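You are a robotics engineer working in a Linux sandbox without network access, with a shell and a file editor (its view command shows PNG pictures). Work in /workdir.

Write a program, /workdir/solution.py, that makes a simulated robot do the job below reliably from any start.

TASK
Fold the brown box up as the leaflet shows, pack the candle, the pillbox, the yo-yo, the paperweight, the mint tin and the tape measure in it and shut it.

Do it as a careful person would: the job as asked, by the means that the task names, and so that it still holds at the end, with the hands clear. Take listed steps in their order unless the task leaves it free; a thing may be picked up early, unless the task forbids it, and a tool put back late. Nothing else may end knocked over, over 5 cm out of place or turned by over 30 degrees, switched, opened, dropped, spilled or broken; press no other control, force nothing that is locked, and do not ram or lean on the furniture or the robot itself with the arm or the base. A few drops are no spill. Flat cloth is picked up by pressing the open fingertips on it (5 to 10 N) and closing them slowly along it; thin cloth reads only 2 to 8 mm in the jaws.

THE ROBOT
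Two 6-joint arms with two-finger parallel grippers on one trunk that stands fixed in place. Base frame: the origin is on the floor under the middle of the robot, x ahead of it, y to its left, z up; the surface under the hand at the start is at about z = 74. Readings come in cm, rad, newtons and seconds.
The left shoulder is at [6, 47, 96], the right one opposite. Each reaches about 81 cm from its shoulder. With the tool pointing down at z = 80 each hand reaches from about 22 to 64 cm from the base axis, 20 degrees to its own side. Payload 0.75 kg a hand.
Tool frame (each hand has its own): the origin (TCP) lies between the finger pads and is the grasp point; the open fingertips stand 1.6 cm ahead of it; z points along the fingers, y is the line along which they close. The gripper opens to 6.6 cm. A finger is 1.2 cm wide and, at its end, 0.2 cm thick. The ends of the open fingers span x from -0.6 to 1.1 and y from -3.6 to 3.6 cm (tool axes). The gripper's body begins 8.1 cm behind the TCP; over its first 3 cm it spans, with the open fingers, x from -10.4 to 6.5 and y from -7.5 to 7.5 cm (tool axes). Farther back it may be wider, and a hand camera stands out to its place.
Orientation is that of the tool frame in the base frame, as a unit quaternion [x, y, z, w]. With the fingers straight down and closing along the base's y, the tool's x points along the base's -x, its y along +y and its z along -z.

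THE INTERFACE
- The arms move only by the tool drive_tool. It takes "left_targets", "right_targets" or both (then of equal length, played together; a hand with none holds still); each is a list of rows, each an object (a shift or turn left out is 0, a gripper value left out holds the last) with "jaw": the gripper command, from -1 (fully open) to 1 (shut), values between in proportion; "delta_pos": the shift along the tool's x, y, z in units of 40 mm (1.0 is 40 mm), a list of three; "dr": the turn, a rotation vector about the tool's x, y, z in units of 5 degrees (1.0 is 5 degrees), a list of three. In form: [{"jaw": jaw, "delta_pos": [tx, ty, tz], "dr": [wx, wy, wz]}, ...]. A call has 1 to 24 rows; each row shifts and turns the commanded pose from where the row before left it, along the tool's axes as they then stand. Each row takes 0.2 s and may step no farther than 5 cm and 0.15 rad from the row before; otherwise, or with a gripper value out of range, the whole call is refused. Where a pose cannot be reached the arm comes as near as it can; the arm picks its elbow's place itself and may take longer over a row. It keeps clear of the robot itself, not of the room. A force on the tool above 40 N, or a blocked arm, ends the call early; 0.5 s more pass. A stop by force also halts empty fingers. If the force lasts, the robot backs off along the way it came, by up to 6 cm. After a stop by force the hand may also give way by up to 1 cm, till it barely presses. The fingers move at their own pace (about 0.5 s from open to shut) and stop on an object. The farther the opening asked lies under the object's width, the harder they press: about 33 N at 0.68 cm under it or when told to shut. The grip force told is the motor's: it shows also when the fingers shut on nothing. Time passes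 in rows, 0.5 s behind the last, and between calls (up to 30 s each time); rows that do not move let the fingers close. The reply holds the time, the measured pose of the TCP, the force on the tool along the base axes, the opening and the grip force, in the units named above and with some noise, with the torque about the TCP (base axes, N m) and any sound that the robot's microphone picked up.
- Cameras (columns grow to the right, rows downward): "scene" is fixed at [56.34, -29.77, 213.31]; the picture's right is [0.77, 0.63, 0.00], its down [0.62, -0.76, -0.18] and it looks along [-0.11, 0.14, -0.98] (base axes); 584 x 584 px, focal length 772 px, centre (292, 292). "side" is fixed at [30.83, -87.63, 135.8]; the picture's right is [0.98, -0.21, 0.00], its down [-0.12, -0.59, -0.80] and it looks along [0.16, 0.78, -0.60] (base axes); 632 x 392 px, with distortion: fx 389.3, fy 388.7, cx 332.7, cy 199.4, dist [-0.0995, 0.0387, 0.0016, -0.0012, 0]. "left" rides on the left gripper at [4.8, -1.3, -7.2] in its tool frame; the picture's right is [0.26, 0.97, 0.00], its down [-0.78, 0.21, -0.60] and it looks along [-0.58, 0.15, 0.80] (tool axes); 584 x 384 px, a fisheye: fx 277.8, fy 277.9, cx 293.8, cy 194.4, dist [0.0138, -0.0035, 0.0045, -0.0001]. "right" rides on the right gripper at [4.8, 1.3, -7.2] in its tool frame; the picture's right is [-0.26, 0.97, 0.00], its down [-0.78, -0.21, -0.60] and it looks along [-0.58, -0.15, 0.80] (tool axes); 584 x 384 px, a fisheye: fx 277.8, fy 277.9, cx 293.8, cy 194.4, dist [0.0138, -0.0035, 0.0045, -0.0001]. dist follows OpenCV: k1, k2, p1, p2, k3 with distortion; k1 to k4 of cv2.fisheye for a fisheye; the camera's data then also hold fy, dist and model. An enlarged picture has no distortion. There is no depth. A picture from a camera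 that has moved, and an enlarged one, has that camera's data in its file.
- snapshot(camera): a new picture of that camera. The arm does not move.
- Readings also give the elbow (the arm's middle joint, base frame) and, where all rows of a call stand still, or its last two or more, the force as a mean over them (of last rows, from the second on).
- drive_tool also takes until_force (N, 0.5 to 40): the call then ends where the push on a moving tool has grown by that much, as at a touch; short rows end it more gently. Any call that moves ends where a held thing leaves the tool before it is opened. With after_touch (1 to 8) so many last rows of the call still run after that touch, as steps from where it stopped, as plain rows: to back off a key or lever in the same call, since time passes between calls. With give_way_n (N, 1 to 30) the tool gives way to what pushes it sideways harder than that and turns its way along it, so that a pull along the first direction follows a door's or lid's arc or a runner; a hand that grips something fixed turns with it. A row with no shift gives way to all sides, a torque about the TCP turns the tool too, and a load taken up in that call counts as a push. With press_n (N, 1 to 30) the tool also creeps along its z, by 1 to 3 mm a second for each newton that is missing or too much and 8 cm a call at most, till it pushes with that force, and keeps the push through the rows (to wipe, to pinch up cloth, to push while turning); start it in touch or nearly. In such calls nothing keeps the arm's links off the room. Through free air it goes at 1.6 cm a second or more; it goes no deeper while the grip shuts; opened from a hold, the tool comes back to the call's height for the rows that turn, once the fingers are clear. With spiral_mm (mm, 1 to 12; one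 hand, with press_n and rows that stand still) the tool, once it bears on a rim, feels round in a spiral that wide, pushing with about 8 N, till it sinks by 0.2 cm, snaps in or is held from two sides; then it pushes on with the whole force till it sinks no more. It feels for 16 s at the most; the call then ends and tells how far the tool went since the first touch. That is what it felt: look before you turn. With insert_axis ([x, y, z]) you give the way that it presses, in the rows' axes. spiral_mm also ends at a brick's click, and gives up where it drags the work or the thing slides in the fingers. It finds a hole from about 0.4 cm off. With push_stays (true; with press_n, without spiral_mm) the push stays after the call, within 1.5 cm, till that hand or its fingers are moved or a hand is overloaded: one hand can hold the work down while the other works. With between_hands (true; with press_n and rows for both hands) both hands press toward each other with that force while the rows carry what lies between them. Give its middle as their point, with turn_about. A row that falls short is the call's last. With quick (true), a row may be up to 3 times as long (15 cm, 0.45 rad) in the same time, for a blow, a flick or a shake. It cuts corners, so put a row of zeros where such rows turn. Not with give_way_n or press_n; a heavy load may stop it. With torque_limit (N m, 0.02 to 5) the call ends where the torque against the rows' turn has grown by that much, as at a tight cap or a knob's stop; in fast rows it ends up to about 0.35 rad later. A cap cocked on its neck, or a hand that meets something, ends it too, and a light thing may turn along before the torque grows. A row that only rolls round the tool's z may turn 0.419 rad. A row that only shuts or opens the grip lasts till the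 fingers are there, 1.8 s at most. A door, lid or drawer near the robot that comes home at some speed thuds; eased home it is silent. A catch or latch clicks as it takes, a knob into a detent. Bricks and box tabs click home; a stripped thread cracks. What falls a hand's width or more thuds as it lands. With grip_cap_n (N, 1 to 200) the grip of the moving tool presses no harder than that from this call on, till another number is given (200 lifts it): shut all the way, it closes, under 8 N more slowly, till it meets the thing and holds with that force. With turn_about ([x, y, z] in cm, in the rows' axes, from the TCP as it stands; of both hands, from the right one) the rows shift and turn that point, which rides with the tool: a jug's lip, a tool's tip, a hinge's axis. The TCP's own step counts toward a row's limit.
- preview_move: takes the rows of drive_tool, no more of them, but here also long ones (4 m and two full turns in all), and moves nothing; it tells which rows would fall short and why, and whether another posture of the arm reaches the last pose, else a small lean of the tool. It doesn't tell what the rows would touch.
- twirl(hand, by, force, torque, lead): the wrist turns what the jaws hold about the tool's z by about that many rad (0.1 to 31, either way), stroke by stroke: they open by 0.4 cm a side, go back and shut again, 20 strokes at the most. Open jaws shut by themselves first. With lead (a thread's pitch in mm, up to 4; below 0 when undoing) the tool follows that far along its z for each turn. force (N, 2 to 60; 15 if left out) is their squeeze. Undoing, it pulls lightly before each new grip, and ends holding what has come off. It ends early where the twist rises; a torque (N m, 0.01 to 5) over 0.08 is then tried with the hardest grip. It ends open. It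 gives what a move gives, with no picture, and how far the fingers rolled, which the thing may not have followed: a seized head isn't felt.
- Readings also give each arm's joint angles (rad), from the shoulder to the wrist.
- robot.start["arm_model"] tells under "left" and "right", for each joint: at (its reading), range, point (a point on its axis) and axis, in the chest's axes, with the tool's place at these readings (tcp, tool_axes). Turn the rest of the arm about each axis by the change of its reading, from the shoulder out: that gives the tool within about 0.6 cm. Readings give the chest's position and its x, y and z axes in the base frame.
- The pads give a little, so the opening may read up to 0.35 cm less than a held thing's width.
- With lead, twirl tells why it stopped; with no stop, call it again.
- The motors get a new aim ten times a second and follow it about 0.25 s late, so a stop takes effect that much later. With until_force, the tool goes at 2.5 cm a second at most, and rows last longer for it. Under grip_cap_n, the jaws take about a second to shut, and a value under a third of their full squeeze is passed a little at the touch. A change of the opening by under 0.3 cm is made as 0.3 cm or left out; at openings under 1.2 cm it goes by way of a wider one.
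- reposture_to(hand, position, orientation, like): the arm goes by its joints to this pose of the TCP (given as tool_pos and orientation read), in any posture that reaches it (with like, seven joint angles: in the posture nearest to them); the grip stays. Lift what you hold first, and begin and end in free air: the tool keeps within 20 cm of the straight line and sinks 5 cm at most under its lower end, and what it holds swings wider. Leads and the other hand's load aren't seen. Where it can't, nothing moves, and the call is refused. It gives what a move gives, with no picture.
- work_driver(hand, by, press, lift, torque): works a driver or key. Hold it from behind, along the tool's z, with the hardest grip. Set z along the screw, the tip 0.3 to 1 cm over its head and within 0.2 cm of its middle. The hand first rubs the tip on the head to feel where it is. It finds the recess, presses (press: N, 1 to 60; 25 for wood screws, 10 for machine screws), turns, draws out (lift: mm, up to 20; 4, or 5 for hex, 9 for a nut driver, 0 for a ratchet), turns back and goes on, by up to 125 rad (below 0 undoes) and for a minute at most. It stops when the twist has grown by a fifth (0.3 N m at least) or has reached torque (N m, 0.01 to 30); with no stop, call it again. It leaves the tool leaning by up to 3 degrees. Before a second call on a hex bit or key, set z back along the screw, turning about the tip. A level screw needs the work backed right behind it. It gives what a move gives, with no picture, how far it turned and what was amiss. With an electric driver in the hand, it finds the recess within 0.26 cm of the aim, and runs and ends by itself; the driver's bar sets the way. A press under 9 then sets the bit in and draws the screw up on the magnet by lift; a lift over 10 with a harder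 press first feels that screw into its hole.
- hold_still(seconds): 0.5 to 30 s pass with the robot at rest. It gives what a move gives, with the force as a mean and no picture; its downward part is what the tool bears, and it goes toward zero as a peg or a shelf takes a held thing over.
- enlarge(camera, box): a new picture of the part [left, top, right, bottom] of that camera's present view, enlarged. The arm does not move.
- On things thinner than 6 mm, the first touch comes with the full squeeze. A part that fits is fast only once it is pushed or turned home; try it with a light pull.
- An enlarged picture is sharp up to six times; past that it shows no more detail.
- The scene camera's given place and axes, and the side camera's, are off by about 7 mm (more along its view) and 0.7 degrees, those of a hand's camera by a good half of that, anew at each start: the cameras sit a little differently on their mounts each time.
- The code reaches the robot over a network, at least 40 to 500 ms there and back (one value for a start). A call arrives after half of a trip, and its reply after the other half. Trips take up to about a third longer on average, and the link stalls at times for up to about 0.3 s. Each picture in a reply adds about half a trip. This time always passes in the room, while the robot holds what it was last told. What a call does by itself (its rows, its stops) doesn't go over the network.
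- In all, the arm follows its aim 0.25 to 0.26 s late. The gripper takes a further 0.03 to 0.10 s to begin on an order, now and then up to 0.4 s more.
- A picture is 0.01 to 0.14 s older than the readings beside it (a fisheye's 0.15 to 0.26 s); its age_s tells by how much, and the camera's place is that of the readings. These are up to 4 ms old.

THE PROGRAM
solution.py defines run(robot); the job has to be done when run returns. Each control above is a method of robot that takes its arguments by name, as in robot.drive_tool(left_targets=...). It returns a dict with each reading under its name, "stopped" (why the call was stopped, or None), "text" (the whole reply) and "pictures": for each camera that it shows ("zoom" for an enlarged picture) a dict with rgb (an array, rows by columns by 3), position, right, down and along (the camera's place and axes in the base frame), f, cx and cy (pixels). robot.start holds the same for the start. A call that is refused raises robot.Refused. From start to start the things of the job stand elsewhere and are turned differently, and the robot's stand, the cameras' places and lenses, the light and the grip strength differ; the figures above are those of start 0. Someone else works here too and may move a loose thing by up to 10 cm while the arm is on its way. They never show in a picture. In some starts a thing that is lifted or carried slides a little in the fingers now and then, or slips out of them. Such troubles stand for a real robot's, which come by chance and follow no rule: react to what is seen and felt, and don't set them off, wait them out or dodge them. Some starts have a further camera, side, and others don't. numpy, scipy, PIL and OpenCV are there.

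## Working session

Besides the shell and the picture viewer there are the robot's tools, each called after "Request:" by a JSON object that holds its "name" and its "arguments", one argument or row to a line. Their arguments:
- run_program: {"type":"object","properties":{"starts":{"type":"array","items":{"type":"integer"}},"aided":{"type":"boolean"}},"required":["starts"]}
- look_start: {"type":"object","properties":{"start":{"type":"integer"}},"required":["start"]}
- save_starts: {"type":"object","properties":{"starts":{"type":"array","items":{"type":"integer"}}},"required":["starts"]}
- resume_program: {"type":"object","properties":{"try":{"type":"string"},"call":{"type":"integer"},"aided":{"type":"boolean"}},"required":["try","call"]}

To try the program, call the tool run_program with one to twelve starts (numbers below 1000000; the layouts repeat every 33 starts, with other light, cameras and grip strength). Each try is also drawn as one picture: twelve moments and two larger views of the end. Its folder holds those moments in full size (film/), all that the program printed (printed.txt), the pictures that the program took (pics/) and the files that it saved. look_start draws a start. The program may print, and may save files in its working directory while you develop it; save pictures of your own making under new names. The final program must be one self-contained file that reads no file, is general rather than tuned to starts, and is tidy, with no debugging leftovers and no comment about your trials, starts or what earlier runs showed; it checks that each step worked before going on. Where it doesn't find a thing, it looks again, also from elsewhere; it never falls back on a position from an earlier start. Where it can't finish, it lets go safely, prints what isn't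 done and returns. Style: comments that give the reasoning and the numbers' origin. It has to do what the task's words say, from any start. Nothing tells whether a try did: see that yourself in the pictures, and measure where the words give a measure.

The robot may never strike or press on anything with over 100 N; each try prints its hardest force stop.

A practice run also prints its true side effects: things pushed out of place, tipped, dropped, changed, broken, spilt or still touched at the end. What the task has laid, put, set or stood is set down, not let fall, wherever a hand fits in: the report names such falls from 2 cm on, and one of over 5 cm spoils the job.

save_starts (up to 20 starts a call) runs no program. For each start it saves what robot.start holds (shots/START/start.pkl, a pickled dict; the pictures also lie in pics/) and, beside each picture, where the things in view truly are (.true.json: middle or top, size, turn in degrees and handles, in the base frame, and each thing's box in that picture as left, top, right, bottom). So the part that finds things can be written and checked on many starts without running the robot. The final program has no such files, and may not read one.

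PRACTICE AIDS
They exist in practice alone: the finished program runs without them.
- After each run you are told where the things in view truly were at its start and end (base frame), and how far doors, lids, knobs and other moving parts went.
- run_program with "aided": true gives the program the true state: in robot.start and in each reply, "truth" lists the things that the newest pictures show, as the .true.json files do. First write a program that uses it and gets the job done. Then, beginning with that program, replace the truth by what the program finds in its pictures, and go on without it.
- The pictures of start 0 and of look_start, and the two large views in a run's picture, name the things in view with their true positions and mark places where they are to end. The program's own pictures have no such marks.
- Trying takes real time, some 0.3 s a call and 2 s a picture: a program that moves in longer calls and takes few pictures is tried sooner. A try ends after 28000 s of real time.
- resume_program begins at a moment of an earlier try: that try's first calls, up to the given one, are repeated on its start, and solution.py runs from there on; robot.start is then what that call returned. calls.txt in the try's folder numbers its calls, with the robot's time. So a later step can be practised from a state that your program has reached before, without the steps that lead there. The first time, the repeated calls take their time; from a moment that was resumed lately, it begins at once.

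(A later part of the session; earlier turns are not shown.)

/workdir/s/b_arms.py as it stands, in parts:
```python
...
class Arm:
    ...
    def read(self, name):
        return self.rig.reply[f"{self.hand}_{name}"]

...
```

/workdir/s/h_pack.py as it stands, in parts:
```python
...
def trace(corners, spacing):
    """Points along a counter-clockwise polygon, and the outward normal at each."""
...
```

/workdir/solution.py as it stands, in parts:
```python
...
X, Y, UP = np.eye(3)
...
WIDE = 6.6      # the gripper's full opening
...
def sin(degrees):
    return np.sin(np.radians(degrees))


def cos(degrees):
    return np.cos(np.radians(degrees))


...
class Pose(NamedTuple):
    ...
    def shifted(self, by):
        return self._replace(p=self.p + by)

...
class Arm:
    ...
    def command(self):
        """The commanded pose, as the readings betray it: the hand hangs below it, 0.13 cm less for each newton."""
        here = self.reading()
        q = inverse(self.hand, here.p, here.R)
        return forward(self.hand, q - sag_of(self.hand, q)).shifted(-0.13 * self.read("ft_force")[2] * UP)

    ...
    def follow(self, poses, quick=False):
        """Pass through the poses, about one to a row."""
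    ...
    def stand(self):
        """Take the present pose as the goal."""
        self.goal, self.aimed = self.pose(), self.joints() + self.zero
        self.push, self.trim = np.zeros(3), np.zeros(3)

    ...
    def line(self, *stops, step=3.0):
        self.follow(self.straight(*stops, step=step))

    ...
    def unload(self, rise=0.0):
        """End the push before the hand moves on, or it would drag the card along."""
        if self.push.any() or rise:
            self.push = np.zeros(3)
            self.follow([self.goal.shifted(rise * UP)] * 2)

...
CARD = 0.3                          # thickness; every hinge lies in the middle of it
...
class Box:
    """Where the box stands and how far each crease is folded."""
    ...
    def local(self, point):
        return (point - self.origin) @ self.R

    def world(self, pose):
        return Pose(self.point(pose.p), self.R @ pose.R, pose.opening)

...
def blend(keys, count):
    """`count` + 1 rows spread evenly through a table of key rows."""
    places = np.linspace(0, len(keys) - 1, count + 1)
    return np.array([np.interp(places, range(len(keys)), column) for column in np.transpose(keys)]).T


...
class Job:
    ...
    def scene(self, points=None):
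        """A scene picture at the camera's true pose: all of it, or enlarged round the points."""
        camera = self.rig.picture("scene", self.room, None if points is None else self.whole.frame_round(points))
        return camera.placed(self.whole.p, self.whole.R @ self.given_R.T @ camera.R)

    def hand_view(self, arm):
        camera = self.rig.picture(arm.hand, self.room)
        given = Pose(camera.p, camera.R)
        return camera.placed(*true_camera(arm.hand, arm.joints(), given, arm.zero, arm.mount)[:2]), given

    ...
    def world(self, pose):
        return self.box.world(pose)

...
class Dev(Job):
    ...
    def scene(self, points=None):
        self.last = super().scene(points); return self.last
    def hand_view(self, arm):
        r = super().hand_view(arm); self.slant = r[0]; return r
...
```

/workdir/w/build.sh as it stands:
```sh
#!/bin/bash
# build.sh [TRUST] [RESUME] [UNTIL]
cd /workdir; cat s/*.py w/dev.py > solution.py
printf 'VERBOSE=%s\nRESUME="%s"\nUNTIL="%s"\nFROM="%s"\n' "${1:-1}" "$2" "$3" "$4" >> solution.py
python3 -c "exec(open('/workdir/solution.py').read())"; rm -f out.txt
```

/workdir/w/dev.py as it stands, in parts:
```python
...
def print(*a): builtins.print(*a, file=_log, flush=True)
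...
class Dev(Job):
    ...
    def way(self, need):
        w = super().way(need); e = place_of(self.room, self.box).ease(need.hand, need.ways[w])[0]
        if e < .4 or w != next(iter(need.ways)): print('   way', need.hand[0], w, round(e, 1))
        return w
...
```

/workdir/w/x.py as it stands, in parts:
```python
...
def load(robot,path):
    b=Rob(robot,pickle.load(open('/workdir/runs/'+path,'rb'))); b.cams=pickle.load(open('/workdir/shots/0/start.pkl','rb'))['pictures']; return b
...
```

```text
truly, at the start (base frame, cm): brown box middle [44.5, -16.4, 74.1], turned -157.0 degrees; candle middle [35.3, 24.8, 76.2], turned -98.0 degrees; brown box inside top [44.6, -16.6, 74.3], turned -157.0 degrees; pillbox middle [34.1, 15.9, 75.8], turned -98.0 degrees; yo-yo middle [44.3, 23.5, 76.2], turned -98.0 degrees; paperweight middle [43.0, 14.6, 75.9], turned -98.0 degrees; mint tin middle [53.2, 22.2, 75.7], turned -98.0 degrees; tape measure middle [51.6, 13.3, 75.7], turned -98.0 degrees; blue kit board middle [43.6, 19.0, 74.4], turned -98.0 degrees; brown box right front ear middle [28.7, -11.1, 74.1], turned to -0.0 degrees (shut 90.0, open 0.0); brown box inner wall middle [38.2, -1.7, 74.1], turned to 0.0 degrees (shut 90.0, open 0.0); brown box wall top middle [39.2, -4.0, 74.1], turned to -0.0 degrees (shut 90.0, open 0.0); brown box front wall middle [40.2, -6.4, 74.1], turned to -0.0 degrees (shut 90.0, open 0.0); brown box left front ear middle [51.5, -1.2, 74.1], turned to -0.0 degrees (shut 90.0, open 0.0); brown box right side middle [33.1, -21.3, 74.1], turned to 0.0 degrees (shut 90.0, open 0.0); brown box left side middle [55.9, -11.5, 74.1], turned to 0.0 degrees (shut 90.0, open 0.0)
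truly, at the end (base frame, cm): brown box middle [36.7, -10.5, 74.1], turned -172.0 degrees; candle middle [31.0, -14.3, 75.6], turned -105.0 degrees; brown box inside top [36.7, -10.7, 74.3], turned -172.0 degrees; pillbox middle [30.1, -8.4, 75.2], turned -104.0 degrees; yo-yo middle [36.7, -14.4, 75.6], turned -107.0 degrees; paperweight middle [35.8, -7.8, 75.3], turned -113.0 degrees; mint tin middle [42.7, -12.8, 75.1], turned -83.0 degrees; tape measure middle [41.6, -6.7, 75.2], turned -102.0 degrees; brown box right back ear middle [30.3, -19.8, 76.4], turned to 89.4 degrees (shut 90.0, open 0.0); brown box back wall middle [37.9, -19.2, 76.4], turned to 87.1 degrees (shut 90.0, open 0.0); blue kit board middle [43.6, 19.0, 74.4], turned -98.0 degrees; brown box left back ear middle [45.4, -17.8, 76.4], turned to 89.6 degrees (shut 90.0, open 0.0); brown box lid middle [36.8, -11.2, 78.9], turned to 91.3 degrees (shut 90.0, open 0.0); brown box right lid wing middle [27.3, -12.2, 77.2], turned to 97.2 degrees (shut 90.0, open 0.0); brown box right side middle [26.6, -11.9, 76.4], turned to 89.7 degrees (shut 90.0, open 0.0); brown box left lid wing middle [46.3, -9.6, 77.1], turned to 90.9 degrees (shut 90.0, open 0.0)
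truly, parts that move: brown box right front ear turns from 90 (shut) to 0 (open) degrees: -0 at the start, -32.3 to 132.6 on the way, 89.6 at the end; brown box inner wall turns from 90 (shut) to 0 (open) degrees: 0 at the start, -0.6 to 109.5 on the way, 98.1 at the end; brown box wall top turns from 90 (shut) to 0 (open) degrees: -0 at the start, -0.2 to 97.7 on the way, 80.8 at the end; brown box front wall turns from 90 (shut) to 0 (open) degrees: -0 at the start, -0.1 to 90.7 on the way, 89.4 at the end; brown box left front ear turns from 90 (shut) to 0 (open) degrees: -0 at the start, -40.1 to 123.2 on the way, 89.6 at the end; brown box right side turns from 90 (shut) to 0 (open) degrees: 0 at the start, 0 to 147.9 on the way, 89.7 at the end; brown box left side turns from 90 (shut) to 0 (open) degrees: 0 at the start, 0 to 149.8 on the way, 89.2 at the end; brown box right lid wing turns from 90 (shut) to 0 (open) degrees: 0 at the start, 0 to 172 on the way, 97.2 at the end

start 172: the program ran to its end; ended at 2368 s after 1314 calls; force stops 1, the hardest at 40 N; side effects: none; picture: runs/111_start172/film.png
truly, at the start (base frame, cm): brown box middle [39.7, -10.1, 74.1], turned 170.0 degrees; candle middle [35.0, 25.9, 76.2], turned -92.0 degrees; brown box inside top [39.6, -10.2, 74.3], turned 170.0 degrees; pillbox middle [34.6, 16.9, 75.8], turned -92.0 degrees; yo-yo middle [44.0, 25.5, 76.2], turned -92.0 degrees; paperweight middle [43.6, 16.5, 75.9], turned -92.0 degrees; mint tin middle [53.0, 25.1, 75.7], turned -92.0 degrees; tape measure middle [52.3, 16.1, 75.7], turned -92.0 degrees; brown box front wall middle [41.5, 0.7, 74.1], turned to -0.0 degrees (shut 90.0, open 0.0); blue kit board middle [43.8,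 21.0, 74.4], turned -92.0 degrees; brown box right side middle [27.4, -8.0, 74.1], turned to 0.0 degrees (shut 90.0, open 0.0); brown box right front ear middle [29.3, 3.1, 74.1], turned to -0.0 degrees (shut 90.0, open 0.0); brown box wall top middle [41.9, 3.3, 74.1], turned to -0.0 degrees (shut 90.0, open 0.0); brown box inner wall middle [42.4, 5.8, 74.1], turned to -0.0 degrees (shut 90.0, open 0.0); brown box back wall middle [37.8, -20.8, 74.1], turned to -0.0 degrees (shut 90.0, open 0.0); brown box right back ear middle [25.6, -18.7, 74.1], turned to 0.0 degrees (shut 90.0, open 0.0)
truly, at the end (base frame, cm): brown box middle [40.3, -8.9, 74.1], turned -176.0 degrees; candle middle [34.5, -12.5, 75.6], turned -37.0 degrees; brown box inside top [40.3, -9.1, 74.3], turned -176.0 degrees; pillbox middle [33.8, -6.4, 75.2], turned -104.0 degrees; yo-yo middle [40.2, -12.9, 75.6], turned -103.0 degrees; paperweight middle [39.2, -6.0, 75.3], turned -117.0 degrees; mint tin middle [46.5, -11.5, 75.1], turned -85.0 degrees; tape measure middle [45.0, -5.5, 75.2], turned -105.0 degrees; brown box right back ear middle [33.3, -17.8, 76.4], turned to 89.4 degrees (shut 90.0, open 0.0); brown box back wall middle [40.9, -17.7, 76.4], turned to 87.1 degrees (shut 90.0, open 0.0); blue kit board middle [43.8, 21.0, 74.4], turned -92.0 degrees; brown box left back ear middle [48.5, -16.7, 76.4], turned to 89.3 degrees (shut 90.0, open 0.0); brown box lid middle [40.4, -9.6, 78.8], turned to 91.8 degrees (shut 90.0, open 0.0); brown box right lid wing middle [30.7, -10.0, 77.1], turned to 92.2 degrees (shut 90.0, open 0.0); brown box right side middle [30.2, -9.6, 76.4], turned to 89.2 degrees (shut 90.0, open 0.0); brown box right front ear middle [32.4, -1.1, 76.4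], turned to 89.6 degrees (shut 90.0, open 0.0)
truly, parts that move: brown box front wall turns from 90 (shut) to 0 (open) degrees: -0 at the start, -0.4 to 91.7 on the way, 89.4 at the end; brown box right side turns from 90 (shut) to 0 (open) degrees: 0 at the start, 0 to 146.2 on the way, 89.2 at the end; brown box right front ear turns from 90 (shut) to 0 (open) degrees: -0 at the start, -22.3 to 125.8 on the way, 89.6 at the end; brown box wall top turns from 90 (shut) to 0 (open) degrees: -0 at the start, -0 to 97.6 on the way, 81 at the end; brown box inner wall turns from 90 (shut) to 0 (open) degrees: -0 at the start, -1.3 to 108.7 on the way, 98 at the end; brown box back wall turns from 90 (shut) to 0 (open) degrees: -0 at the start, -1.6 to 90.8 on the way, 87.1 at the end; brown box right back ear turns from 90 (shut) to 0 (open) degrees: 0 at the start, -22.4 to 172 on the way, 89.4 at the end; brown box left lid wing turns from 90 (shut) to 0 (open) degrees: 0 at the start, 0 to 172 on the way, 95.3 at the end

start 173: the program ran to its end; ended at 1886 s after 1022 calls; force stops 1, the hardest at 40 N; side effects: none; picture: runs/111_start173/film.png
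truly, at the start (base frame, cm): brown box middle [46.0, -13.5, 74.1], turned -179.0 degrees; candle middle [34.8, 23.3, 76.2], turned -88.0 degrees; brown box inside top [46.0, -13.7, 74.3], turned -179.0 degrees; pillbox middle [35.2, 14.3, 75.8], turned -88.0 degrees; yo-yo middle [43.8, 23.7, 76.2], turned -88.0 degrees; paperweight middle [44.2, 14.7, 75.9], turned -88.0 degrees; mint tin middle [52.8, 24.1, 75.7], turned -88.0 degrees; tape measure middle [52.9, 15.1, 75.7], turned -88.0 degrees; blue kit board middle [44.0, 19.2, 74.4], turned -88.0 degrees; brown box right front ear middle [33.3, -2.7, 74.1], turned to -0.0 degrees (shut 90.0, open 0.0); brown box right side middle [33.6, -13.9, 74.1], turned to 0.0 degrees (shut 90.0, open 0.0); brown box inner wall middle [45.6, 2.5, 74.1], turned to 0.0 degrees (shut 90.0, open 0.0); brown box wall top middle [45.6, 0.0, 74.1], turned to -0.0 degrees (shut 90.0, open 0.0); brown box front wall middle [45.7, -2.6, 74.1], turned to -0.0 degrees (shut 90.0, open 0.0); brown box right back ear middle [33.9, -24.7, 74.1], turned to 0.0 degrees (shut 90.0, open 0.0); towel basket middle [63.5, 49.0, 77.5], turned -90.0 degrees
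truly, at the end (base frame, cm): brown box middle [38.6, -11.2, 74.1], turned -175.0 degrees; candle middle [32.9, -15.3, 75.6], turned -129.0 degrees; brown box inside top [38.7, -11.4, 74.3], turned -175.0 degrees; pillbox middle [32.4, -9.3, 75.2], turned -144.0 degrees; yo-yo middle [38.7, -15.2, 75.6], turned -128.0 degrees; paperweight middle [37.7, -8.4, 75.3], turned -175.0 degrees; mint tin middle [44.7, -13.9, 75.1], turned -84.0 degrees; tape measure middle [44.0, -7.8, 75.2], turned -84.0 degrees; brown box right back ear middle [31.9, -20.2, 76.3], turned to 89.4 degrees (shut 90.0, open 0.0); brown box back wall middle [39.4, -19.9, 76.4], turned to 87.1 degrees (shut 90.0, open 0.0); brown box lid middle [38.7, -11.9, 78.9], turned to 91.4 degrees (shut 90.0, open 0.0); brown box left back ear middle [47.0, -18.8, 76.4], turned to 89.3 degrees (shut 90.0, open 0.0); brown box right lid wing middle [29.1, -12.4, 77.1], turned to 93.0 degrees (shut 90.0, open 0.0); blue kit board middle [44.0, 19.2, 74.4], turned -88.0 degrees; brown box right side middle [28.6, -12.1, 76.4], turned to 91.3 degrees (shut 90.0, open 0.0); brown box left lid wing middle [48.2, -10.7, 77.1], turned to 92.8 degrees (shut 90.0, open 0.0)
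truly, parts that move: brown box right front ear turns from 90 (shut) to 0 (open) degrees: -0 at the start, -22.8 to 124.9 on the way, 89.6 at the end; brown box right side turns from 90 (shut) to 0 (open) degrees: 0 at the start, 0 to 145.6 on the way, 91.3 at the end; brown box inner wall turns from 90 (shut) to 0 (open) degrees: 0 at the start, -1 to 103.2 on the way, 98.3 at the end; brown box wall top turns from 90 (shut) to 0 (open) degrees: -0 at the start, -0 to 98.6 on the way, 80.7 at the end; brown box front wall turns from 90 (shut) to 0 (open) degrees: -0 at the start, -0.1 to 90.7 on the way, 89.4 at the end; brown box right back ear turns from 90 (shut) to 0 (open) degrees: 0 at the start, -23.2 to 172 on the way, 89.4 at the end; brown box lid turns from 90 (shut) to 0 (open) degrees: 0 at the start, -0.8 to 92.8 on the way, 91.4 at the end; brown box right lid wing turns from 90 (shut) to 0 (open) degrees: 0 at the start, 0 to 172 on the way, 93 at the end
```

```bash
cd /workdir; tail -25 runs/111_start164/out.txt; tail -45 runs/111_start164/trace.txt | cut -c1-170; echo; tail -12 runs/111_start163/out.txt
```

```text
  carry to [ 39. -12.] 4.0
  look 424 t828 [ 38.9 -11.9] 4 F26 fs82 ffe72
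   way l -6 0.7
   way l (10, -1) 2.9
    452 heard: click, click
  look 460 t903 [ 39.1 -12.2] 4 F90
STEP 460 folding the far wing
   way r (-1, -10, 45) 1.4
  look 485 t955 [ 38.4 -12.1] 2 fw9
   way r (-1, -10) 1.7
   STOP 500 row 1 (right hand): the held thing left the tool; the comma
  look 508 t998 [ 37.6 -12.3] 1 fw90
STEP 508 folding the near wing
  carry to [ 39. -12.] 4.0
  look 522 t1030 [ 39.1 -11.7] 3 
   way r (1, 10, 45) 1.4
   STOP 543 row 2 (right hand): the held thing left the tool; the comma
  look 548 t1077 [ 39.6 -11.3] 4 nw24
   STOP 564 row 5 (right hand): the force on the tool passed its limit 
Stopped (the force on the tool passed its limit at 40 N); looking again.
  look 579 t1130 [ 14.4 -13.6] 2 fbe76 fw81 nbe52 nw0
  carry to [ 36. -14.] 12.0
   glance 582 [10.69 33.31] -3.7094650414045223
Stopped (the box has moved); looking again.
Giving up: the box is not to be seen. Not done: folding the near wing, folding the tuck, squaring the back ears, raising the back wall, packing the candle, the pillbox, the yo-yo, the paperweight, the mint tin, the tape measure, shutting the lid.
537 1058 r 2  [-10.95 -22.47   0.27] e [-0.33 -0.09 -0.25] F [ 2. -1. 23.] p41 w0.0/4.98 f9.6 way [ 1  1  1 -1 -1  1] t [ 0. -0.  0.]
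538 1060 r 3  [-10.95 -22.48   0.59] e [-0.31 -0.09 -0.28] F [-10.  -6.  27.] p41 w0.0/4.95 f8.8 way [-1  1 -1  1  1 -1] t [ 0. -0.  0.]
539 1062 r 4  [-10.88 -22.48   1.04] e [-0.23 -0.11 -0.28] F [-11.  -5.  29.] p41 w0.0/4.85 f13.4 way [-1  1 -1  1  1 -1] t [ 0. -0.  0.]
540 1064 r 2  [-10.77 -22.47   1.39] e [-0.23 -0.12 -0.33] F [-12.  -6.  28.] p38 w0.0/4.72 f12.5 way [-1  1 -1  1  1 -1] t [ 0. -0.  0.]
541 1066 r 2  [-10.62 -22.47   1.72] e [-0.24 -0.1  -0.39] F [-14.  -6.  31.] p37 w0.0/4.46 f11.9 way [-1  1 -1  1  1 -1] t [ 0. -0.  0.]
542 1068 r 3  [-10.23 -22.47   2.27] e [-0.27  0.02 -0.7 ] F [-16.  -6.  21.] p31 w0.0/3.56 f3.6 way [-1  1 -1  1  1 -1] t [ 0. -0.  0.]
STOP stopped in row 2 (right hand): the held thing left the tool; the commanded pose is now the measured one
543 1070 r 2  [-10.23 -22.47   2.77] e [-0.1  -0.01  0.14] F [-2. -1. -1.] p0 w0.0/1.12 f0.1 way [-1 -1  1  1  1  0] t [ 0. -0.  0.]
544 1071 r 1  [-10.23 -22.47   2.77] e [-0.02  0.06  0.04] F [ 3.  1. -2.] p0 w0.0/0.0 f25.9 way [ 1 -1  0 -1 -1  1] t [ 0. -0.  0.]
545 1073 r 7  [-12.91 -22.38   1.59] e [-0.1  -0.04 -0.18] F [ 7.  5. -6.] p0 w6.6/6.6 f0.0 way [ 1 -1  1 -1 -1  1] t [ 0. -0.  0.]
546 1077 r 18 Q [ -8.67 -27.87  18.  ] e [-0.16  0.02 -0.17] F [ 8.  0. -2.] p0 w6.6/6.6 f0.1 way [-1 -1  1  1  1 -1] t [ 0. -0.  0.]
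549 1084 r 14 Q [-10.23 -22.5    7.3 ] e [-0.17 -0.08 -0.21] F [ 1. -0.  4.] p0 w6.6/6.6 f0.1 way [ 1  1  1 -1 -1  1] t [ 0. -0.  0.]
551 1087 r 3  [-10.23 -22.5    0.8 ] e [-0.2  -0.11 -0.2 ] F [2. 0. 4.] p0 w6.6/6.6 f0.1 way [ 1  1  1 -1 -1  1] t [ 0. -0.  0.]
552 1088 r 1  [-10.23 -22.5    0.8 ] e [ 0.08  0.03 -0.08] F [-1. -1. -7.] p0 w6.6/6.6 f0.1 way [ 1 -1 -1 -1  1  1] t [0.2 0.1 0.2]
553 1089 r 1  [-10.23 -22.5    0.8 ] e [-0.13  0.05 -0.02] F [  6.   4. -10.] p0 w6.6/6.6 f0.0 way [ 1 -1  1 -1  1  1] t [0.1 0.1 0.2]
554 1090 r 1  [-10.23 -22.5    0.3 ] e [-0.18  0.06 -0.15] F [2. 2. 5.] p5 w6.6/6.6 f0.0 way [ 1  1  1 -1 -1  1] t [0.1 0.1 0.2]
555 1091 r 2  [-10.23 -22.5    0.3 ] e [-0.18  0.06 -0.16] F [ 1. -0.  7.] p8 w6.6/6.6 f0.1 way [ 1  1  1 -1 -1  1] t [0.1 0.1 0.2]
556 1092 r 2  [-10.23 -22.5    0.3 ] e [-0.17  0.05 -0.17] F [ 1.  0. 16.] p20 w6.6/6.6 f0.1 way [ 1  1  1 -1 -1  1] t [0.1 0.1 0.2]
557 1094 r 2  [-10.23 -22.5    0.3 ] e [-0.17  0.04 -0.16] F [-3. -2. 18.] p25 w6.6/6.6 f0.1 way [ 1  1  1 -1 -1  1] t [0.1 0.1 0.2]
558 1095 r 2  [-10.23 -22.5    0.3 ] e [-0.17  0.04 -0.17] F [ 2. -1. 20.] p29 w6.6/6.6 f0.2 way [ 1  1  1 -1 -1  1] t [0.1 0.1 0.2]
559 1096 r 3  [ -9.89 -22.5    0.3 ] e [-0.2   0.04 -0.14] F [-6. -2. 19.] p29 w5.1/5.74 f8.8 way [-1  1 -1 -1  1 -1] t [0.1 0.1 0.2]
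560 1098 r 5  [ -9.47 -22.5    0.93] e [-0.33  0.03 -0.17] F [-12.  -5.  24.] p29 w4.6/5.28 f8.6 way [-1  1 -1  1  1 -1] t [0.1 0.1 0.2]
561 1100 r 5  [ -8.95 -22.5    1.35] e [-0.25  0.   -0.23] F [-13.  -4.  28.] p29 w3.8/4.29 f0.1 way [-1  1 -1  1  1 -1] t [0.1 0.1 0.2]
562 1102 r 5  [ -8.35 -22.5    1.49] e [-0.14  0.02 -0.39] F [-14.  -4.  26.] p27 w3.3/3.04 f0.1 way [-1  1 -1  1  1 -1] t [0.1 0.1 0.2]
563 1105 r 5  [ -7.62 -22.5    1.14] e [-0.26  0.01 -0.3 ] F [-15.  -4.  28.] p27 w2.0/1.78 f0.0 way [-1  1 -1  1  1 -1] t [0.1 0.1 0.2]
STOP stopped in row 5 (right hand): the force on the tool passed its limit at 40 N (the readings are from after the stop); the commanded pose is now the measured one
564 1108 r 5  [ -7.28 -22.5    0.78] e [-0.27  0.03 -0.31] F [-2.  0. -0.] p0 w1.0/0.76 f3.8 way [-1  1 -1  0  1 -1] t [0. 0. 0.]
565 1109 r 2  [ -7.56 -22.47   1.51] e [-0.32 -0.07 -0.25] F [10.  4. -4.] p0 w1.0/1.39 f4.8 way [ 0 -1  1  0  1  1] t [0. 0. 0.]
566 1111 r 2  [ -7.56 -22.47   1.51] e [-0.3  -0.07 -0.13] F [-3. -1.  0.] p0 w2.3/2.28 f1.7 way [ 0 -1  1  0  1  1] t [0. 0. 0.]
567 1112 r 1  [ -5.37 -22.45   3.56] e [-0.12 -0.12 -0.25] F [-6. -1. -1.] p0 w2.3/2.28 f2.0 way [-1  0 -1 -1  1  1] t [0. 0. 0.]
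568 1114 r 3  [ -5.37 -22.45  10.56] e [ 0.09 -0.18 -0.28] F [ 2. -0. -7.] p0 w2.3/2.28 f1.8 way [-1 -1 -1  1  1  1] t [0. 0. 0.]
569 1118 r 18 Q [ -3.66 -26.93  18.  ] e [-0.12 -0.09 -0.34] F [10. -0. -3.] p0 w6.6/6.6 f0.0 way [-1 -1  1  1 -1 -1] t [0. 0. 0.]
572 1124 r 8 Q [ -9.55 -28.08  18.  ] e [-0.22 -0.08 -0.34] F [ 9. -2. -1.] p0 w6.6/6.6 f0.4 way [-1 -1  1  1 -1  1] t [0. 0. 0.]
576 1130 r 9 Q [-19.11 -18.66  18.  ] e [-0.13  0.08 -0.33] F [-5.  6. -2.] p0 w6.6/6.6 f0.1 way [-1  1 -1 -1  1 -1] t [0. 0. 0.]
580 1145 r 20 Q [ 17.99 -11.79  11.75] e [-0.23 -0.04 -0.21] F [-7. -6.  1.] p0 w3.0/3.0 f0.4 way [ 1  1 -1 -1 -1  1] t [0. 0. 0.]
581 1147 r 8 Q [10.15 -0.    9.65] e [-0.18 -0.08 -0.26] F [-4. -8.  0.] p0 w3.0/3.0 f0.3 way [ 1  1 -1 -1 -1  1] t [0. 0. 0.]
583 1149 r 2  [  0.36 -33.08   9.69] e [ 0.05  0.07 -0.04] F [ 4.  6. -7.] p0 w3.0/3.0 f0.2 way [ 1 -1 -1 -1  1  1] t [0. 0. 0.]
584 1152 r 2  [  0.36 -33.08   9.69] e [-0.01  0.1  -0.03] F [-2. -1. -0.] p0 w4.5/4.49 f0.0 way [ 1 -1 -1 -1  1  1] t [0. 0. 0.]
585 1153 r 2  [  0.37 -33.08  12.69] e [-0.13 -0.14 -0.35] F [ 1.  1. -8.] p0 w4.5/4.49 f0.1 way [ 1 -1 -1 -1  1  1] t [0. 0. 0.]
586 1154 r 3  [  0.37 -33.08  19.69] e [-0.04 -0.07 -0.39] F [ 2.  1. -7.] p0 w4.5/4.49 f0.3 way [ 1 -1 -1 -1  1  1] t [0. 0. 0.]
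587 1156 l 5 Q [-0.31  8.17 18.  ] e [-0.   -0.05  0.04] F [ 7. -5. -1.] p0 w6.6/6.57 f0.0 way [-1 -1  1  1  1 -1] t [0. 0. 0.]
588 1160 r 15 Q [  5.61 -43.24  18.  ] e [-0.16 -0.16 -0.14] F [ 9.  5. -2.] p0 w6.6/6.6 f0.4 way [-1 -1  1  1 -1 -1] t [0. 0. 0.]
591 1165 l 8 Q [ 3.8 13.9 18. ] e [-0.06  0.05 -0.12] F [-7.  0. -2.] p0 w6.6/6.57 f0.0 way [-1  1 -1 -1  1 -1] t [0. 0. 0.]
595 1170 r 8 Q [  0.79 -40.06  18.  ] e [-0.17  0.09 -0.15] F [10.  0. -4.] p0 w6.6/6.6 f0.4 way [-1 -1  1 -1  1 -1] t [0. 0. 0.]
599 1176 r 9 Q [-16.75 -26.77  18.  ] e [-0.04  0.23 -0.22] F [-6.  4. -2.] p0 w6.6/6.6 f0.2 way [-1  1 -1 -1  1 -1] t [0. 0. 0.]

  look 995 t1735 [ 41.  -11.3] 12 
  things cand[-6.2 -3. ] pill[-6.5  3.3] yo-y[-0.6 -3.8] pape[-1.1  3. ] mint[ 5.7 -3.4] tape
  move 996 tape measure right [33.9  1.8] -> [45.9 -7.5] pitch 0 packs
     seen [ 0.12 -0.25] w 4.81
  look 1019 t1778 [ 41.  -11.3] 12 
  things cand[-6.2 -3. ] pill[-6.5  3.3] yo-y[-0.6 -3.8] pape[-1.1  3. ] mint[ 5.7 -3.4] tape[5.6 2.8]
  look 1022 t1778 [ 41.  -11.3] 12 
STEP 1022 shutting the lid
  carry to [41. -9.] 4.0
  look 1033 t1804 [40.9 -9. ] 3 fbe73
   way l (1, -4) 1.8
  look 1069 t1909 [40.9 -8.9] 3 B88
```

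View /workdir/runs/111_start164/film.png

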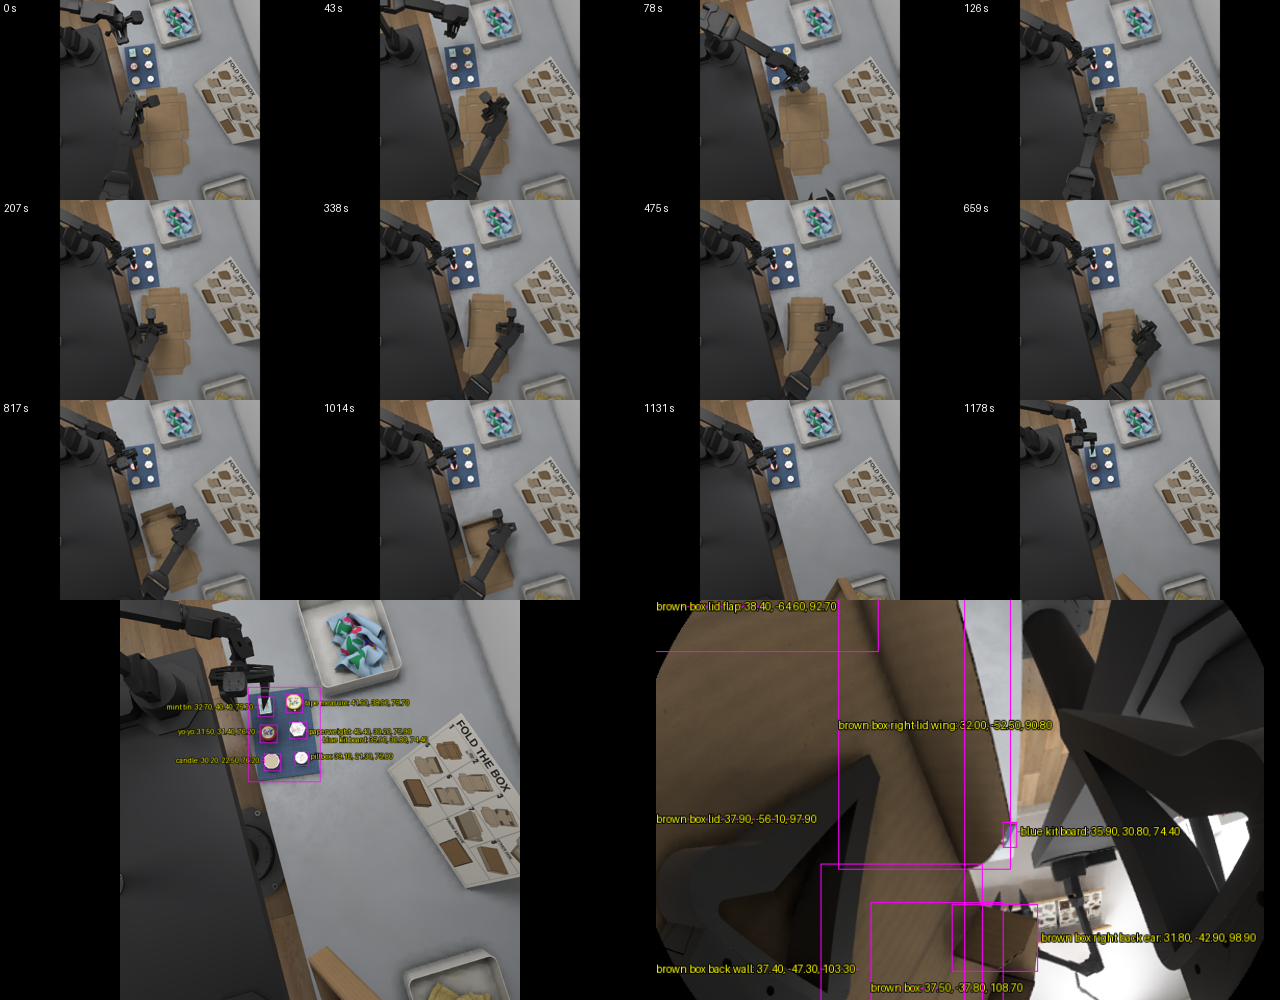

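```bash
cd /workdir; ls runs/111_start164/pics | tail -22; cat > w/t42.py <<'EOF'
import glob,re,sys
for d in sorted(sum((glob.glob(f'/workdir/runs/{k}_start*') for k in sys.argv[1:]),[])):
    n=int(d.split('start')[-1]); out=open(d+'/out.txt').read()
    tr=open(d+'/trace.txt').read().split('\n'); steps=[(int(a),b) for a,b in re.findall(r'STEP (\d+) (.*)',out)]
    for i,l in enumerate(tr):
        if l.startswith('STOP') and 'limit' in l:
            a=tr[i+1].split(); st=([b for k,b in steps if k<=int(a[0])] or ['prep'])[-1]
            f=lambda s:re.sub(r' way.*','',re.sub(r'\s+',' ',s))
            print(n,st[:24],l[16:22],'|',f(tr[i-1])[4:],'->',f(tr[i+1]).split(' p0 ')[-1])
EOF
python3 w/t42.py 102 104 111
```

```text
646_zoom.json
646_zoom.png
647_right.json
647_right.png
649_scene.json
649_scene.png
650_zoom.json
650_zoom.png
651_right.json
651_right.png
653_scene.json
653_scene.png
654_zoom.json
654_zoom.png
655_right.json
655_right.png
657_scene.json
657_scene.png
658_zoom.json
658_zoom.png
659_right.json
659_right.png
131 folding the near side row 3  | 283 r 5 [-8.67 -0.03 1.17] e [-0.08 -0.03 -0.23] F [-11. -11. 24.] p25 w1.8/1.62 f0.1 -> w1.1/1.25 f14.7
141 folding the near wing row 4  | 1470 r 2 [ -7.07 -22.5 0.96] e [-0.16 0.19 -0.12] F [ 8. 3. -9.] p0 w0.4/0.67 f12.1 -> w3.6/2.86 f0.2
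151 folding the near side row 3  | 130 r 2 [-11.45 0. 1.87] e [-0.2 -0.14 -0.44] F [-15. -11. 27.] p28 w0.0/4.7 f10.8 -> w0.0/4.1 f0.1
154 folding the near side row 1  | 164 r 2 [-11.63 0. 1.47] e [-0.34 0.06 -0.27] F [-10. -8. 27.] p35 w0.0/5.18 f11.7 -> w0.0/4.72 f0.1
154 folding the near side row 5  | 222 r 5 [-9.35 -0.03 1.49] e [ 0.17 0.09 -0.2 ] F [-13. -10. 30.] p33 w3.7/3.66 f0.0 -> w3.1/3.0 f0.8
156 folding the near side row 3  | 238 r 1 [-8.07 -0.06 1.1 ] e [ 0.09 0. -0.21] F [ 8. 2. 18.] p20 w1.4/1.06 f28.1 -> w0.8/1.08 f12.9
158 folding the far wing row 3  | 1272 r 5 [ 6.68 -22.47 0.83] e [-0.13 -0.07 -0.27] F [ 5. 3. 20.] p32 w1.8/1.84 f0.0 -> w0.8/0.76 f1.3
158 folding the near wing row 5  | 1377 r 5 [ -9.01 -22.5 1.38] e [ 0.48 -0.09 -0.35] F [-8. -4. 27.] p38 w3.8/3.89 f0.1 -> w3.3/3.46 f0.1
176 folding the far side row 2  | 139 r 2 [11.62 -0. 1.52] e [-0.1 -0.14 -0.09] F [ 7. 5. 27.] p29 w0.0/5.88 f12.6 -> w0.0/5.88 f0.1
184 folding the near side row 5  | 201 r 5 [-9.03 -0.03 1.67] e [-0.08 -0.11 -0.23] F [-15. -10. 26.] p25 w3.3/3.25 f0.0 -> w1.5/1.54 f7.1
184 folding the near wing row 5  | 1339 r 5 [ -9.56 -22.5 0.96] e [-0.15 -0.01 -0.09] F [-14. -6. 31.] p40 w4.6/5.98 f9.8 -> w3.8/5.28 f3.7
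162 folding the near side row 5  | 430 r 5 [-8.45 -0. 0.97] e [-0.39 -0.07 -0.18] F [-14. -10. 24.] p23 w1.5/1.3 f0.1 -> w0.7/1.12 f18.8
162 folding the near wing row 3  | 1094 r 2 [ -7.07 -22.5 0.96] e [-0.17 0.04 -0.34] F [ 4. 1. -9.] p0 w0.4/0.72 f14.3 -> w2.9/2.95 f0.2
163 folding the near side row 3  | 147 r 2 [-11.45 0. 1.87] e [-0.04 -0.01 -0.41] F [-11. -10. 28.] p36 w0.0/5.22 f10.2 -> w0.0/3.15 f0.0
163 folding the far side row 3  | 417 r 2 [ 8.38 -0. 1.16] e [-0.03 -0.07 -0.33] F [ 8. 9. -10.] p0 w0.6/1.15 f17.7 -> w3.2/3.18 f0.4
164 folding the near wing row 5  | 1105 r 5 [ -7.62 -22.5 1.14] e [-0.26 0.01 -0.3 ] F [-15. -4. 28.] p27 w2.0/1.78 f0.0 -> w1.0/0.76 f3.8
166 folding the near side row 5  | 268 r 5 [-10.02 -0.03 1.68] e [-0.22 -0.04 -0.27] F [-11. -10. 26.] p31 w3.9/3.88 f0.0 -> w3.6/3.52 f0.1
166 rolling the inner wall i row 1  | 1029 l 4 [-4. 7.65 0.85] e [ 0.46 -1.09 3.98] F [-5. 8. 38.] p3 w2.8/2.94 f2.7 -> w2.8/2.8 f0.5
167 folding the near side row 5  | 294 r 5 [-9.11 -0.06 1.78] e [-0.15 0.1 -0.31] F [-9. -7. 22.] p23 w3.3/3.0 f0.1 -> w1.5/1.57 f0.7
169 folding the near side row 1  | 223 r 5 [-7.94 -0.03 1.05] e [-0.01 0.02 0.22] F [ 5. 3. -3.] p20 w1.5/1.83 f7.1 -> w1.5/1.41 f26.9
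171 folding the near side row 5  | 221 r 5 [-8.67 -0.03 1.17] e [-0.02 -0.09 -0.22] F [-9. -7. 28.] p26 w1.8/1.52 f0.0 -> w0.8/1.16 f19.6
172 folding the near side row 5  | 552 r 5 [-8.82 -0.03 1.64] e [-0.1 -0.06 -0.34] F [-12. -10. 26.] p27 w3.1/2.84 f0.0 -> w1.4/1.49 f5.4
173 folding the near wing row 5  | 1041 r 5 [ -9.01 -22.5 1.38] e [ 0.06 -0. -0.25] F [-11. -5. 28.] p40 w3.8/3.89 f0.1 -> w3.3/3.26 f0.1
```

```bash
cd /workdir; cat w/mont.py; grep -n "" runs/111_start164/calls.txt | sed -n '560,582p' | cut -c1-160; ls runs/111_start164/pics | awk -F_ '$1>=590' | grep png | tr '\n' ' '
```

```text
import sys, cv2, numpy as np
def mont(files, out, cols, scale=1.0, labels=None):
    ims=[cv2.imread(f) if isinstance(f,str) else f for f in files]
    ims=[i if i is not None else np.zeros((10,10,3),np.uint8) for i in ims]
    ims=[cv2.resize(i,None,fx=scale,fy=scale,interpolation=cv2.INTER_AREA if scale<1 else cv2.INTER_CUBIC) for i in ims]
    h=max(i.shape[0] for i in ims); w=max(i.shape[1] for i in ims)
    rows=(len(ims)+cols-1)//cols
    M=np.zeros((rows*h,cols*w,3),np.uint8)
    for k,i in enumerate(ims):
        r,c=divmod(k,cols); M[r*h:r*h+i.shape[0],c*w:c*w+i.shape[1]]=i
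        if labels: cv2.putText(M,str(labels[k]),(c*w+4,r*h+16),0,0.55,(0,255,255),2)
    cv2.imwrite(out,M)
if __name__=='__main__':
    fs=sys.argv[4:]
    mont(fs,sys.argv[1],int(sys.argv[2]),float(sys.argv[3]),[f.split('/')[-1][:-4] for f in fs])
560:560 1098.2 s drive_tool
561:561 1100.1 s drive_tool
562:562 1102.5 s drive_tool
563:563 1104.8 s drive_tool
564:564 1107.5 s drive_tool
565:565 1109.3 s drive_tool
566:566 1111.0 s drive_tool
567:567 1112.0 s drive_tool
568:568 1113.5 s drive_tool
569:569 1118.0 s drive_tool
570:570 1118.4 s enlarge
571:571 1118.9 s snapshot
572:572 1123.7 s drive_tool
573:573 1124.0 s snapshot
574:574 1124.7 s enlarge
575:575 1125.3 s snapshot
576:576 1130.2 s drive_tool
577:577 1130.5 s snapshot
578:578 1131.3 s enlarge
579:579 1131.8 s snapshot
580:580 1144.8 s drive_tool
581:581 1147.3 s drive_tool
582:582 1147.7 s enlarge
604_zoom.png 605_right.png 607_zoom.png 627_zoom.png 628_right.png 630_scene.png 631_zoom.png 632_right.png 634_scene.png 635_zoom.png 636_right.png 639_zoom.png 646_zoom.png 647_right.png 649_scene.png 650_zoom.png 651_right.png 653_scene.png 654_zoom.png 655_right.png 657_scene.png 658_zoom.png 659_right.png 
```

```bash
cd /workdir; P=runs/111_start164/pics; python3 w/mont.py w/m.png 3 0.8 $P/604_zoom.png $P/605_right.png $P/627_zoom.png $P/628_right.png $P/630_scene.png $P/632_right.png
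```

```text
(no output)
```

View /workdir/w/m.png

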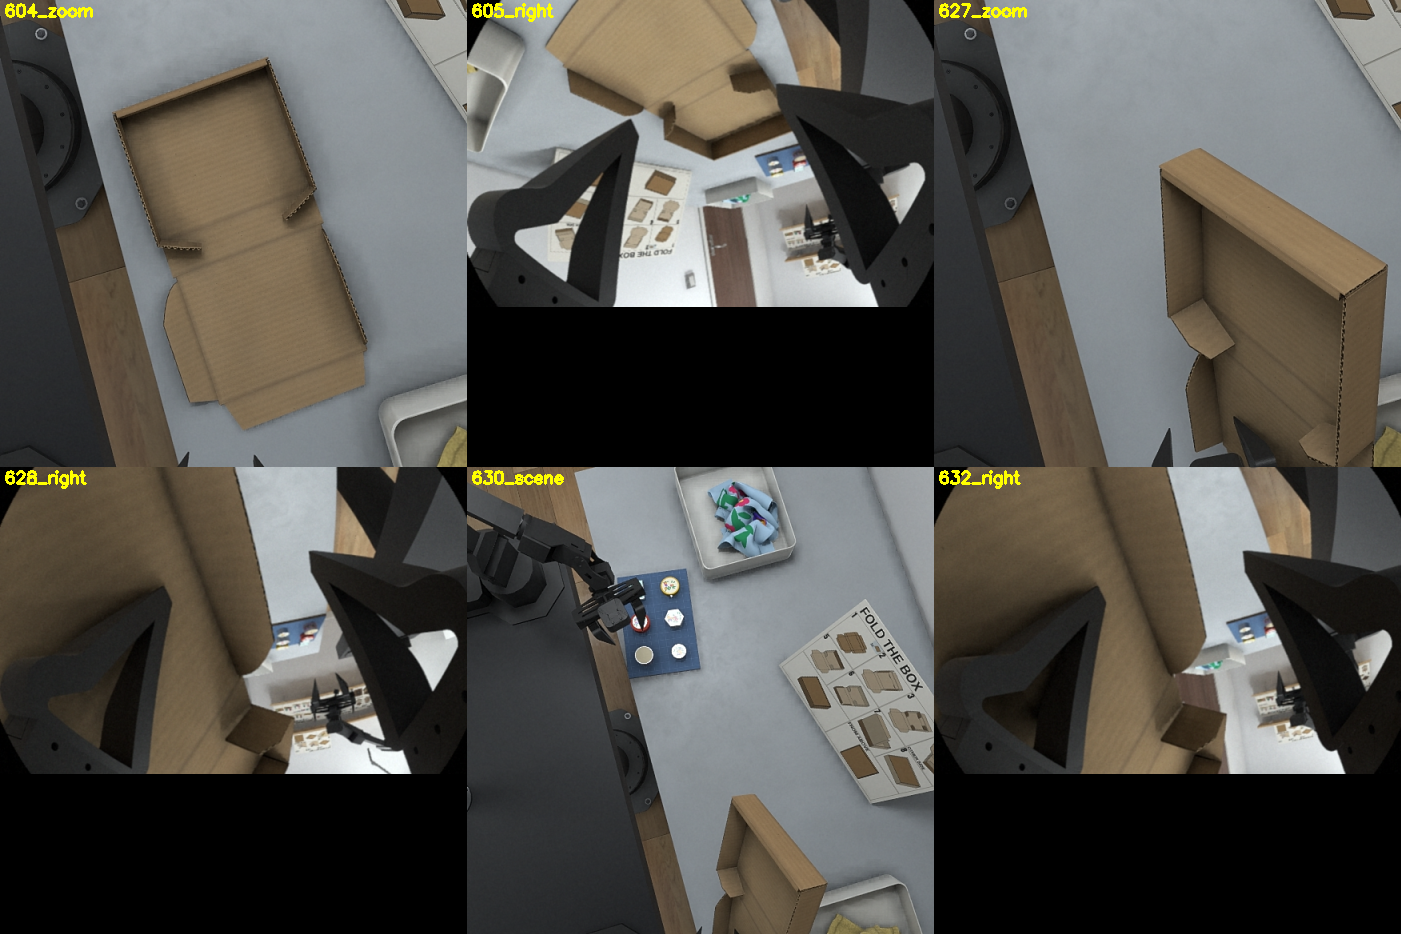

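```bash
cd /workdir; ls runs/111_start164/*.pkl | tail -12; cat > w/x5.py <<'EOF'

def wt(self, step, later):
    self.step = step
    for f in sorted(os.listdir('/workdir/runs/111_start164')):
        if f.endswith('_look.pkl'):
            d = pickle.load(open('/workdir/runs/111_start164/' + f, 'rb'))
            if d['n'] == 548: self.box = Box(*d['box'])
    for a in self.rig.arms: a.sent = a.command(); a.stand()
    arm = self.right; arm.opening = arm.read('width'); arm.cap = arm.cap_sent = 20
    def tell(t):
        self.scene(); T = self.rig.truth; b = T['brown box']
        print(t, 'box', b['centre'], b.get('tilt'), 'lid', T.get('brown box lid', {}).get('centre'), 'wing', T.get('brown box right lid wing', {}).get('now'), 'tips', self.box.local(arm.pose().tips), 'F', arm.read('ft_force'), arm.read('width'))
    inset = min(3.9, WIDE - 0.5 - 3.79 * cos(24) - sin(24) * CARD / 2)
    pose = lambda roll, w, rise=0.0, inset=inset: self.world(step.pose(inset, roll, w, 1, 0, w, rise))
    EXP(self, arm, pose, tell)
    raise SystemExit
Dev.work_through = wt
EOF
cat > w/x5a.py <<'EOF'
def EXP(job, arm, pose, tell):
    tell('start'); job.hand_view(arm)
    arm.unload(rise=0.4); tell('unloaded'); arm.cap = 200
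    rows = blend([(48, arm.read("width")), (15, WIDE)], 8)[1:]
    for k in range(0, 8, 2):
        arm.follow(pose(r, g, 0.4) for r, g in rows[k:k + 2]); tell(f'row {k}')
    job.hand_view(arm)
    arm.line(arm.goal.shifted(5 * UP)); tell('up'); job.hand_view(arm)
EOF
w/build.sh 1 111_start164/state_508.pkl "" ""; cat w/x5.py w/x5a.py >> solution.py
```

```text
runs/111_start164/d027_look.pkl
runs/111_start164/state_146.pkl
runs/111_start164/state_248.pkl
runs/111_start164/state_284.pkl
runs/111_start164/state_307.pkl
runs/111_start164/state_330.pkl
runs/111_start164/state_364.pkl
runs/111_start164/state_390.pkl
runs/111_start164/state_412.pkl
runs/111_start164/state_460.pkl
runs/111_start164/state_508.pkl
runs/111_start164/state_78.pkl
```

Request:
{"name": "resume_program", "arguments": {
  "try": "111_start164",
  "call": 564,
  "aided": true
}}

```text
start 164: the program ran to its end; ended at 1122 s after 16 calls; force stops 1, the hardest at 40 N; side effects: none; picture: runs/112_start164/film.png
truly, at the start (base frame, cm): brown box middle [40.2, -3.3, 74.1], turned 168.0 degrees; candle middle [30.2, 22.5, 76.2], turned -8.0 degrees; brown box inside top [40.2, -3.5, 74.3], turned 168.0 degrees; pillbox middle [39.1, 21.3, 75.8], turned -8.0 degrees; yo-yo middle [31.4, 31.4, 76.2], turned -8.0 degrees; paperweight middle [40.4, 30.2, 75.9], turned -8.0 degrees; mint tin middle [32.7, 40.3, 75.7], turned -8.0 degrees; tape measure middle [41.6, 38.8, 75.7], turned -8.0 degrees; brown box right side middle [28.1, -0.8, 74.1], turned to 0.0 degrees (shut 90.0, open 0.0); brown box right front ear middle [30.4, 10.2, 74.1], turned to -0.0 degrees (shut 90.0, open 0.0); brown box front wall middle [42.5, 7.4, 74.1], turned to -0.0 degrees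 (shut 90.0, open 0.0); brown box right back ear middle [25.8, -11.4, 74.1], turned to 0.0 degrees (shut 90.0, open 0.0); brown box wall top middle [43.0, 9.9, 74.1], turned to -0.0 degrees (shut 90.0, open 0.0); brown box inner wall middle [43.5, 12.4, 74.1], turned to 0.0 degrees (shut 90.0, open 0.0); blue kit board middle [35.9, 30.8, 74.4], turned -8.0 degrees; brown box back wall middle [38.0, -14.0, 74.1], turned to -0.0 degrees (shut 90.0, open 0.0)
truly, at the end (base frame, cm): brown box middle [39.6, -11.7, 74.2], turned -175.0 degrees; candle middle [30.2, 22.5, 76.2], turned -8.0 degrees; brown box inside top [39.6, -11.9, 74.3], turned -175.0 degrees; pillbox middle [39.1, 21.3, 75.8], turned -8.0 degrees; yo-yo middle [31.5, 31.4, 76.2], turned -8.0 degrees; paperweight middle [40.4, 30.2, 75.9], turned -8.0 degrees; mint tin middle [32.7, 40.4, 75.7], turned -8.0 degrees; tape measure middle [41.6, 38.9, 75.7], turned -8.0 degrees; brown box right lid wing middle [31.9, -34.1, 75.9], turned to 93.7 degrees (shut 90.0, open 0.0); brown box lid middle [41.4, -33.0, 74.1], turned to 0.0 degrees (shut 90.0, open 0.0); brown box right back ear middle [32.6, -21.7, 76.4], turned to 65.6 degrees (shut 90.0, open 0.0); brown box lid flap middle [42.3, -42.9, 74.2], turned to 0.9 degrees (shut 90.0, open 0.0); brown box back wall middle [40.5, -22.6, 74.2], turned to -0.0 degrees (shut 90.0, open 0.0); blue kit board middle [35.9, 30.8, 74.4], turned -8.0 degrees; brown box left lid wing middle [51.1, -32.4, 75.9], turned to 90.4 degrees (shut 90.0, open 0.0); brown box right side middle [29.4, -12.6, 76.4], turned to 88.9 degrees (shut 90.0, open 0.0)
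truly, parts that move: brown box right side turns from 90 (shut) to 0 (open) degrees: 0 at the start, 0 to 143.6 on the way, 88.9 at the end; brown box right front ear turns from 90 (shut) to 0 (open) degrees: -0 at the start, -21.5 to 124.8 on the way, 89.6 at the end; brown box front wall turns from 90 (shut) to 0 (open) degrees: -0 at the start, -0.3 to 90.7 on the way, 89.4 at the end; brown box right back ear turns from 90 (shut) to 0 (open) degrees: 0 at the start, -21.5 to 131.2 on the way, 65.6 at the end; brown box wall top turns from 90 (shut) to 0 (open) degrees: -0 at the start, -0 to 98.4 on the way, 80.8 at the end; brown box inner wall turns from 90 (shut) to 0 (open) degrees: 0 at the start, -0.4 to 108.3 on the way, 98.2 at the end; brown box back wall turns from 90 (shut) to 0 (open) degrees: -0 at the start, -0.8 to 0.2 on the way, -0 at the end; brown box left lid wing turns from 90 (shut) to 0 (open) degrees: 0 at the start, 0 to 161.7 on the way, 90.4 at the end
```

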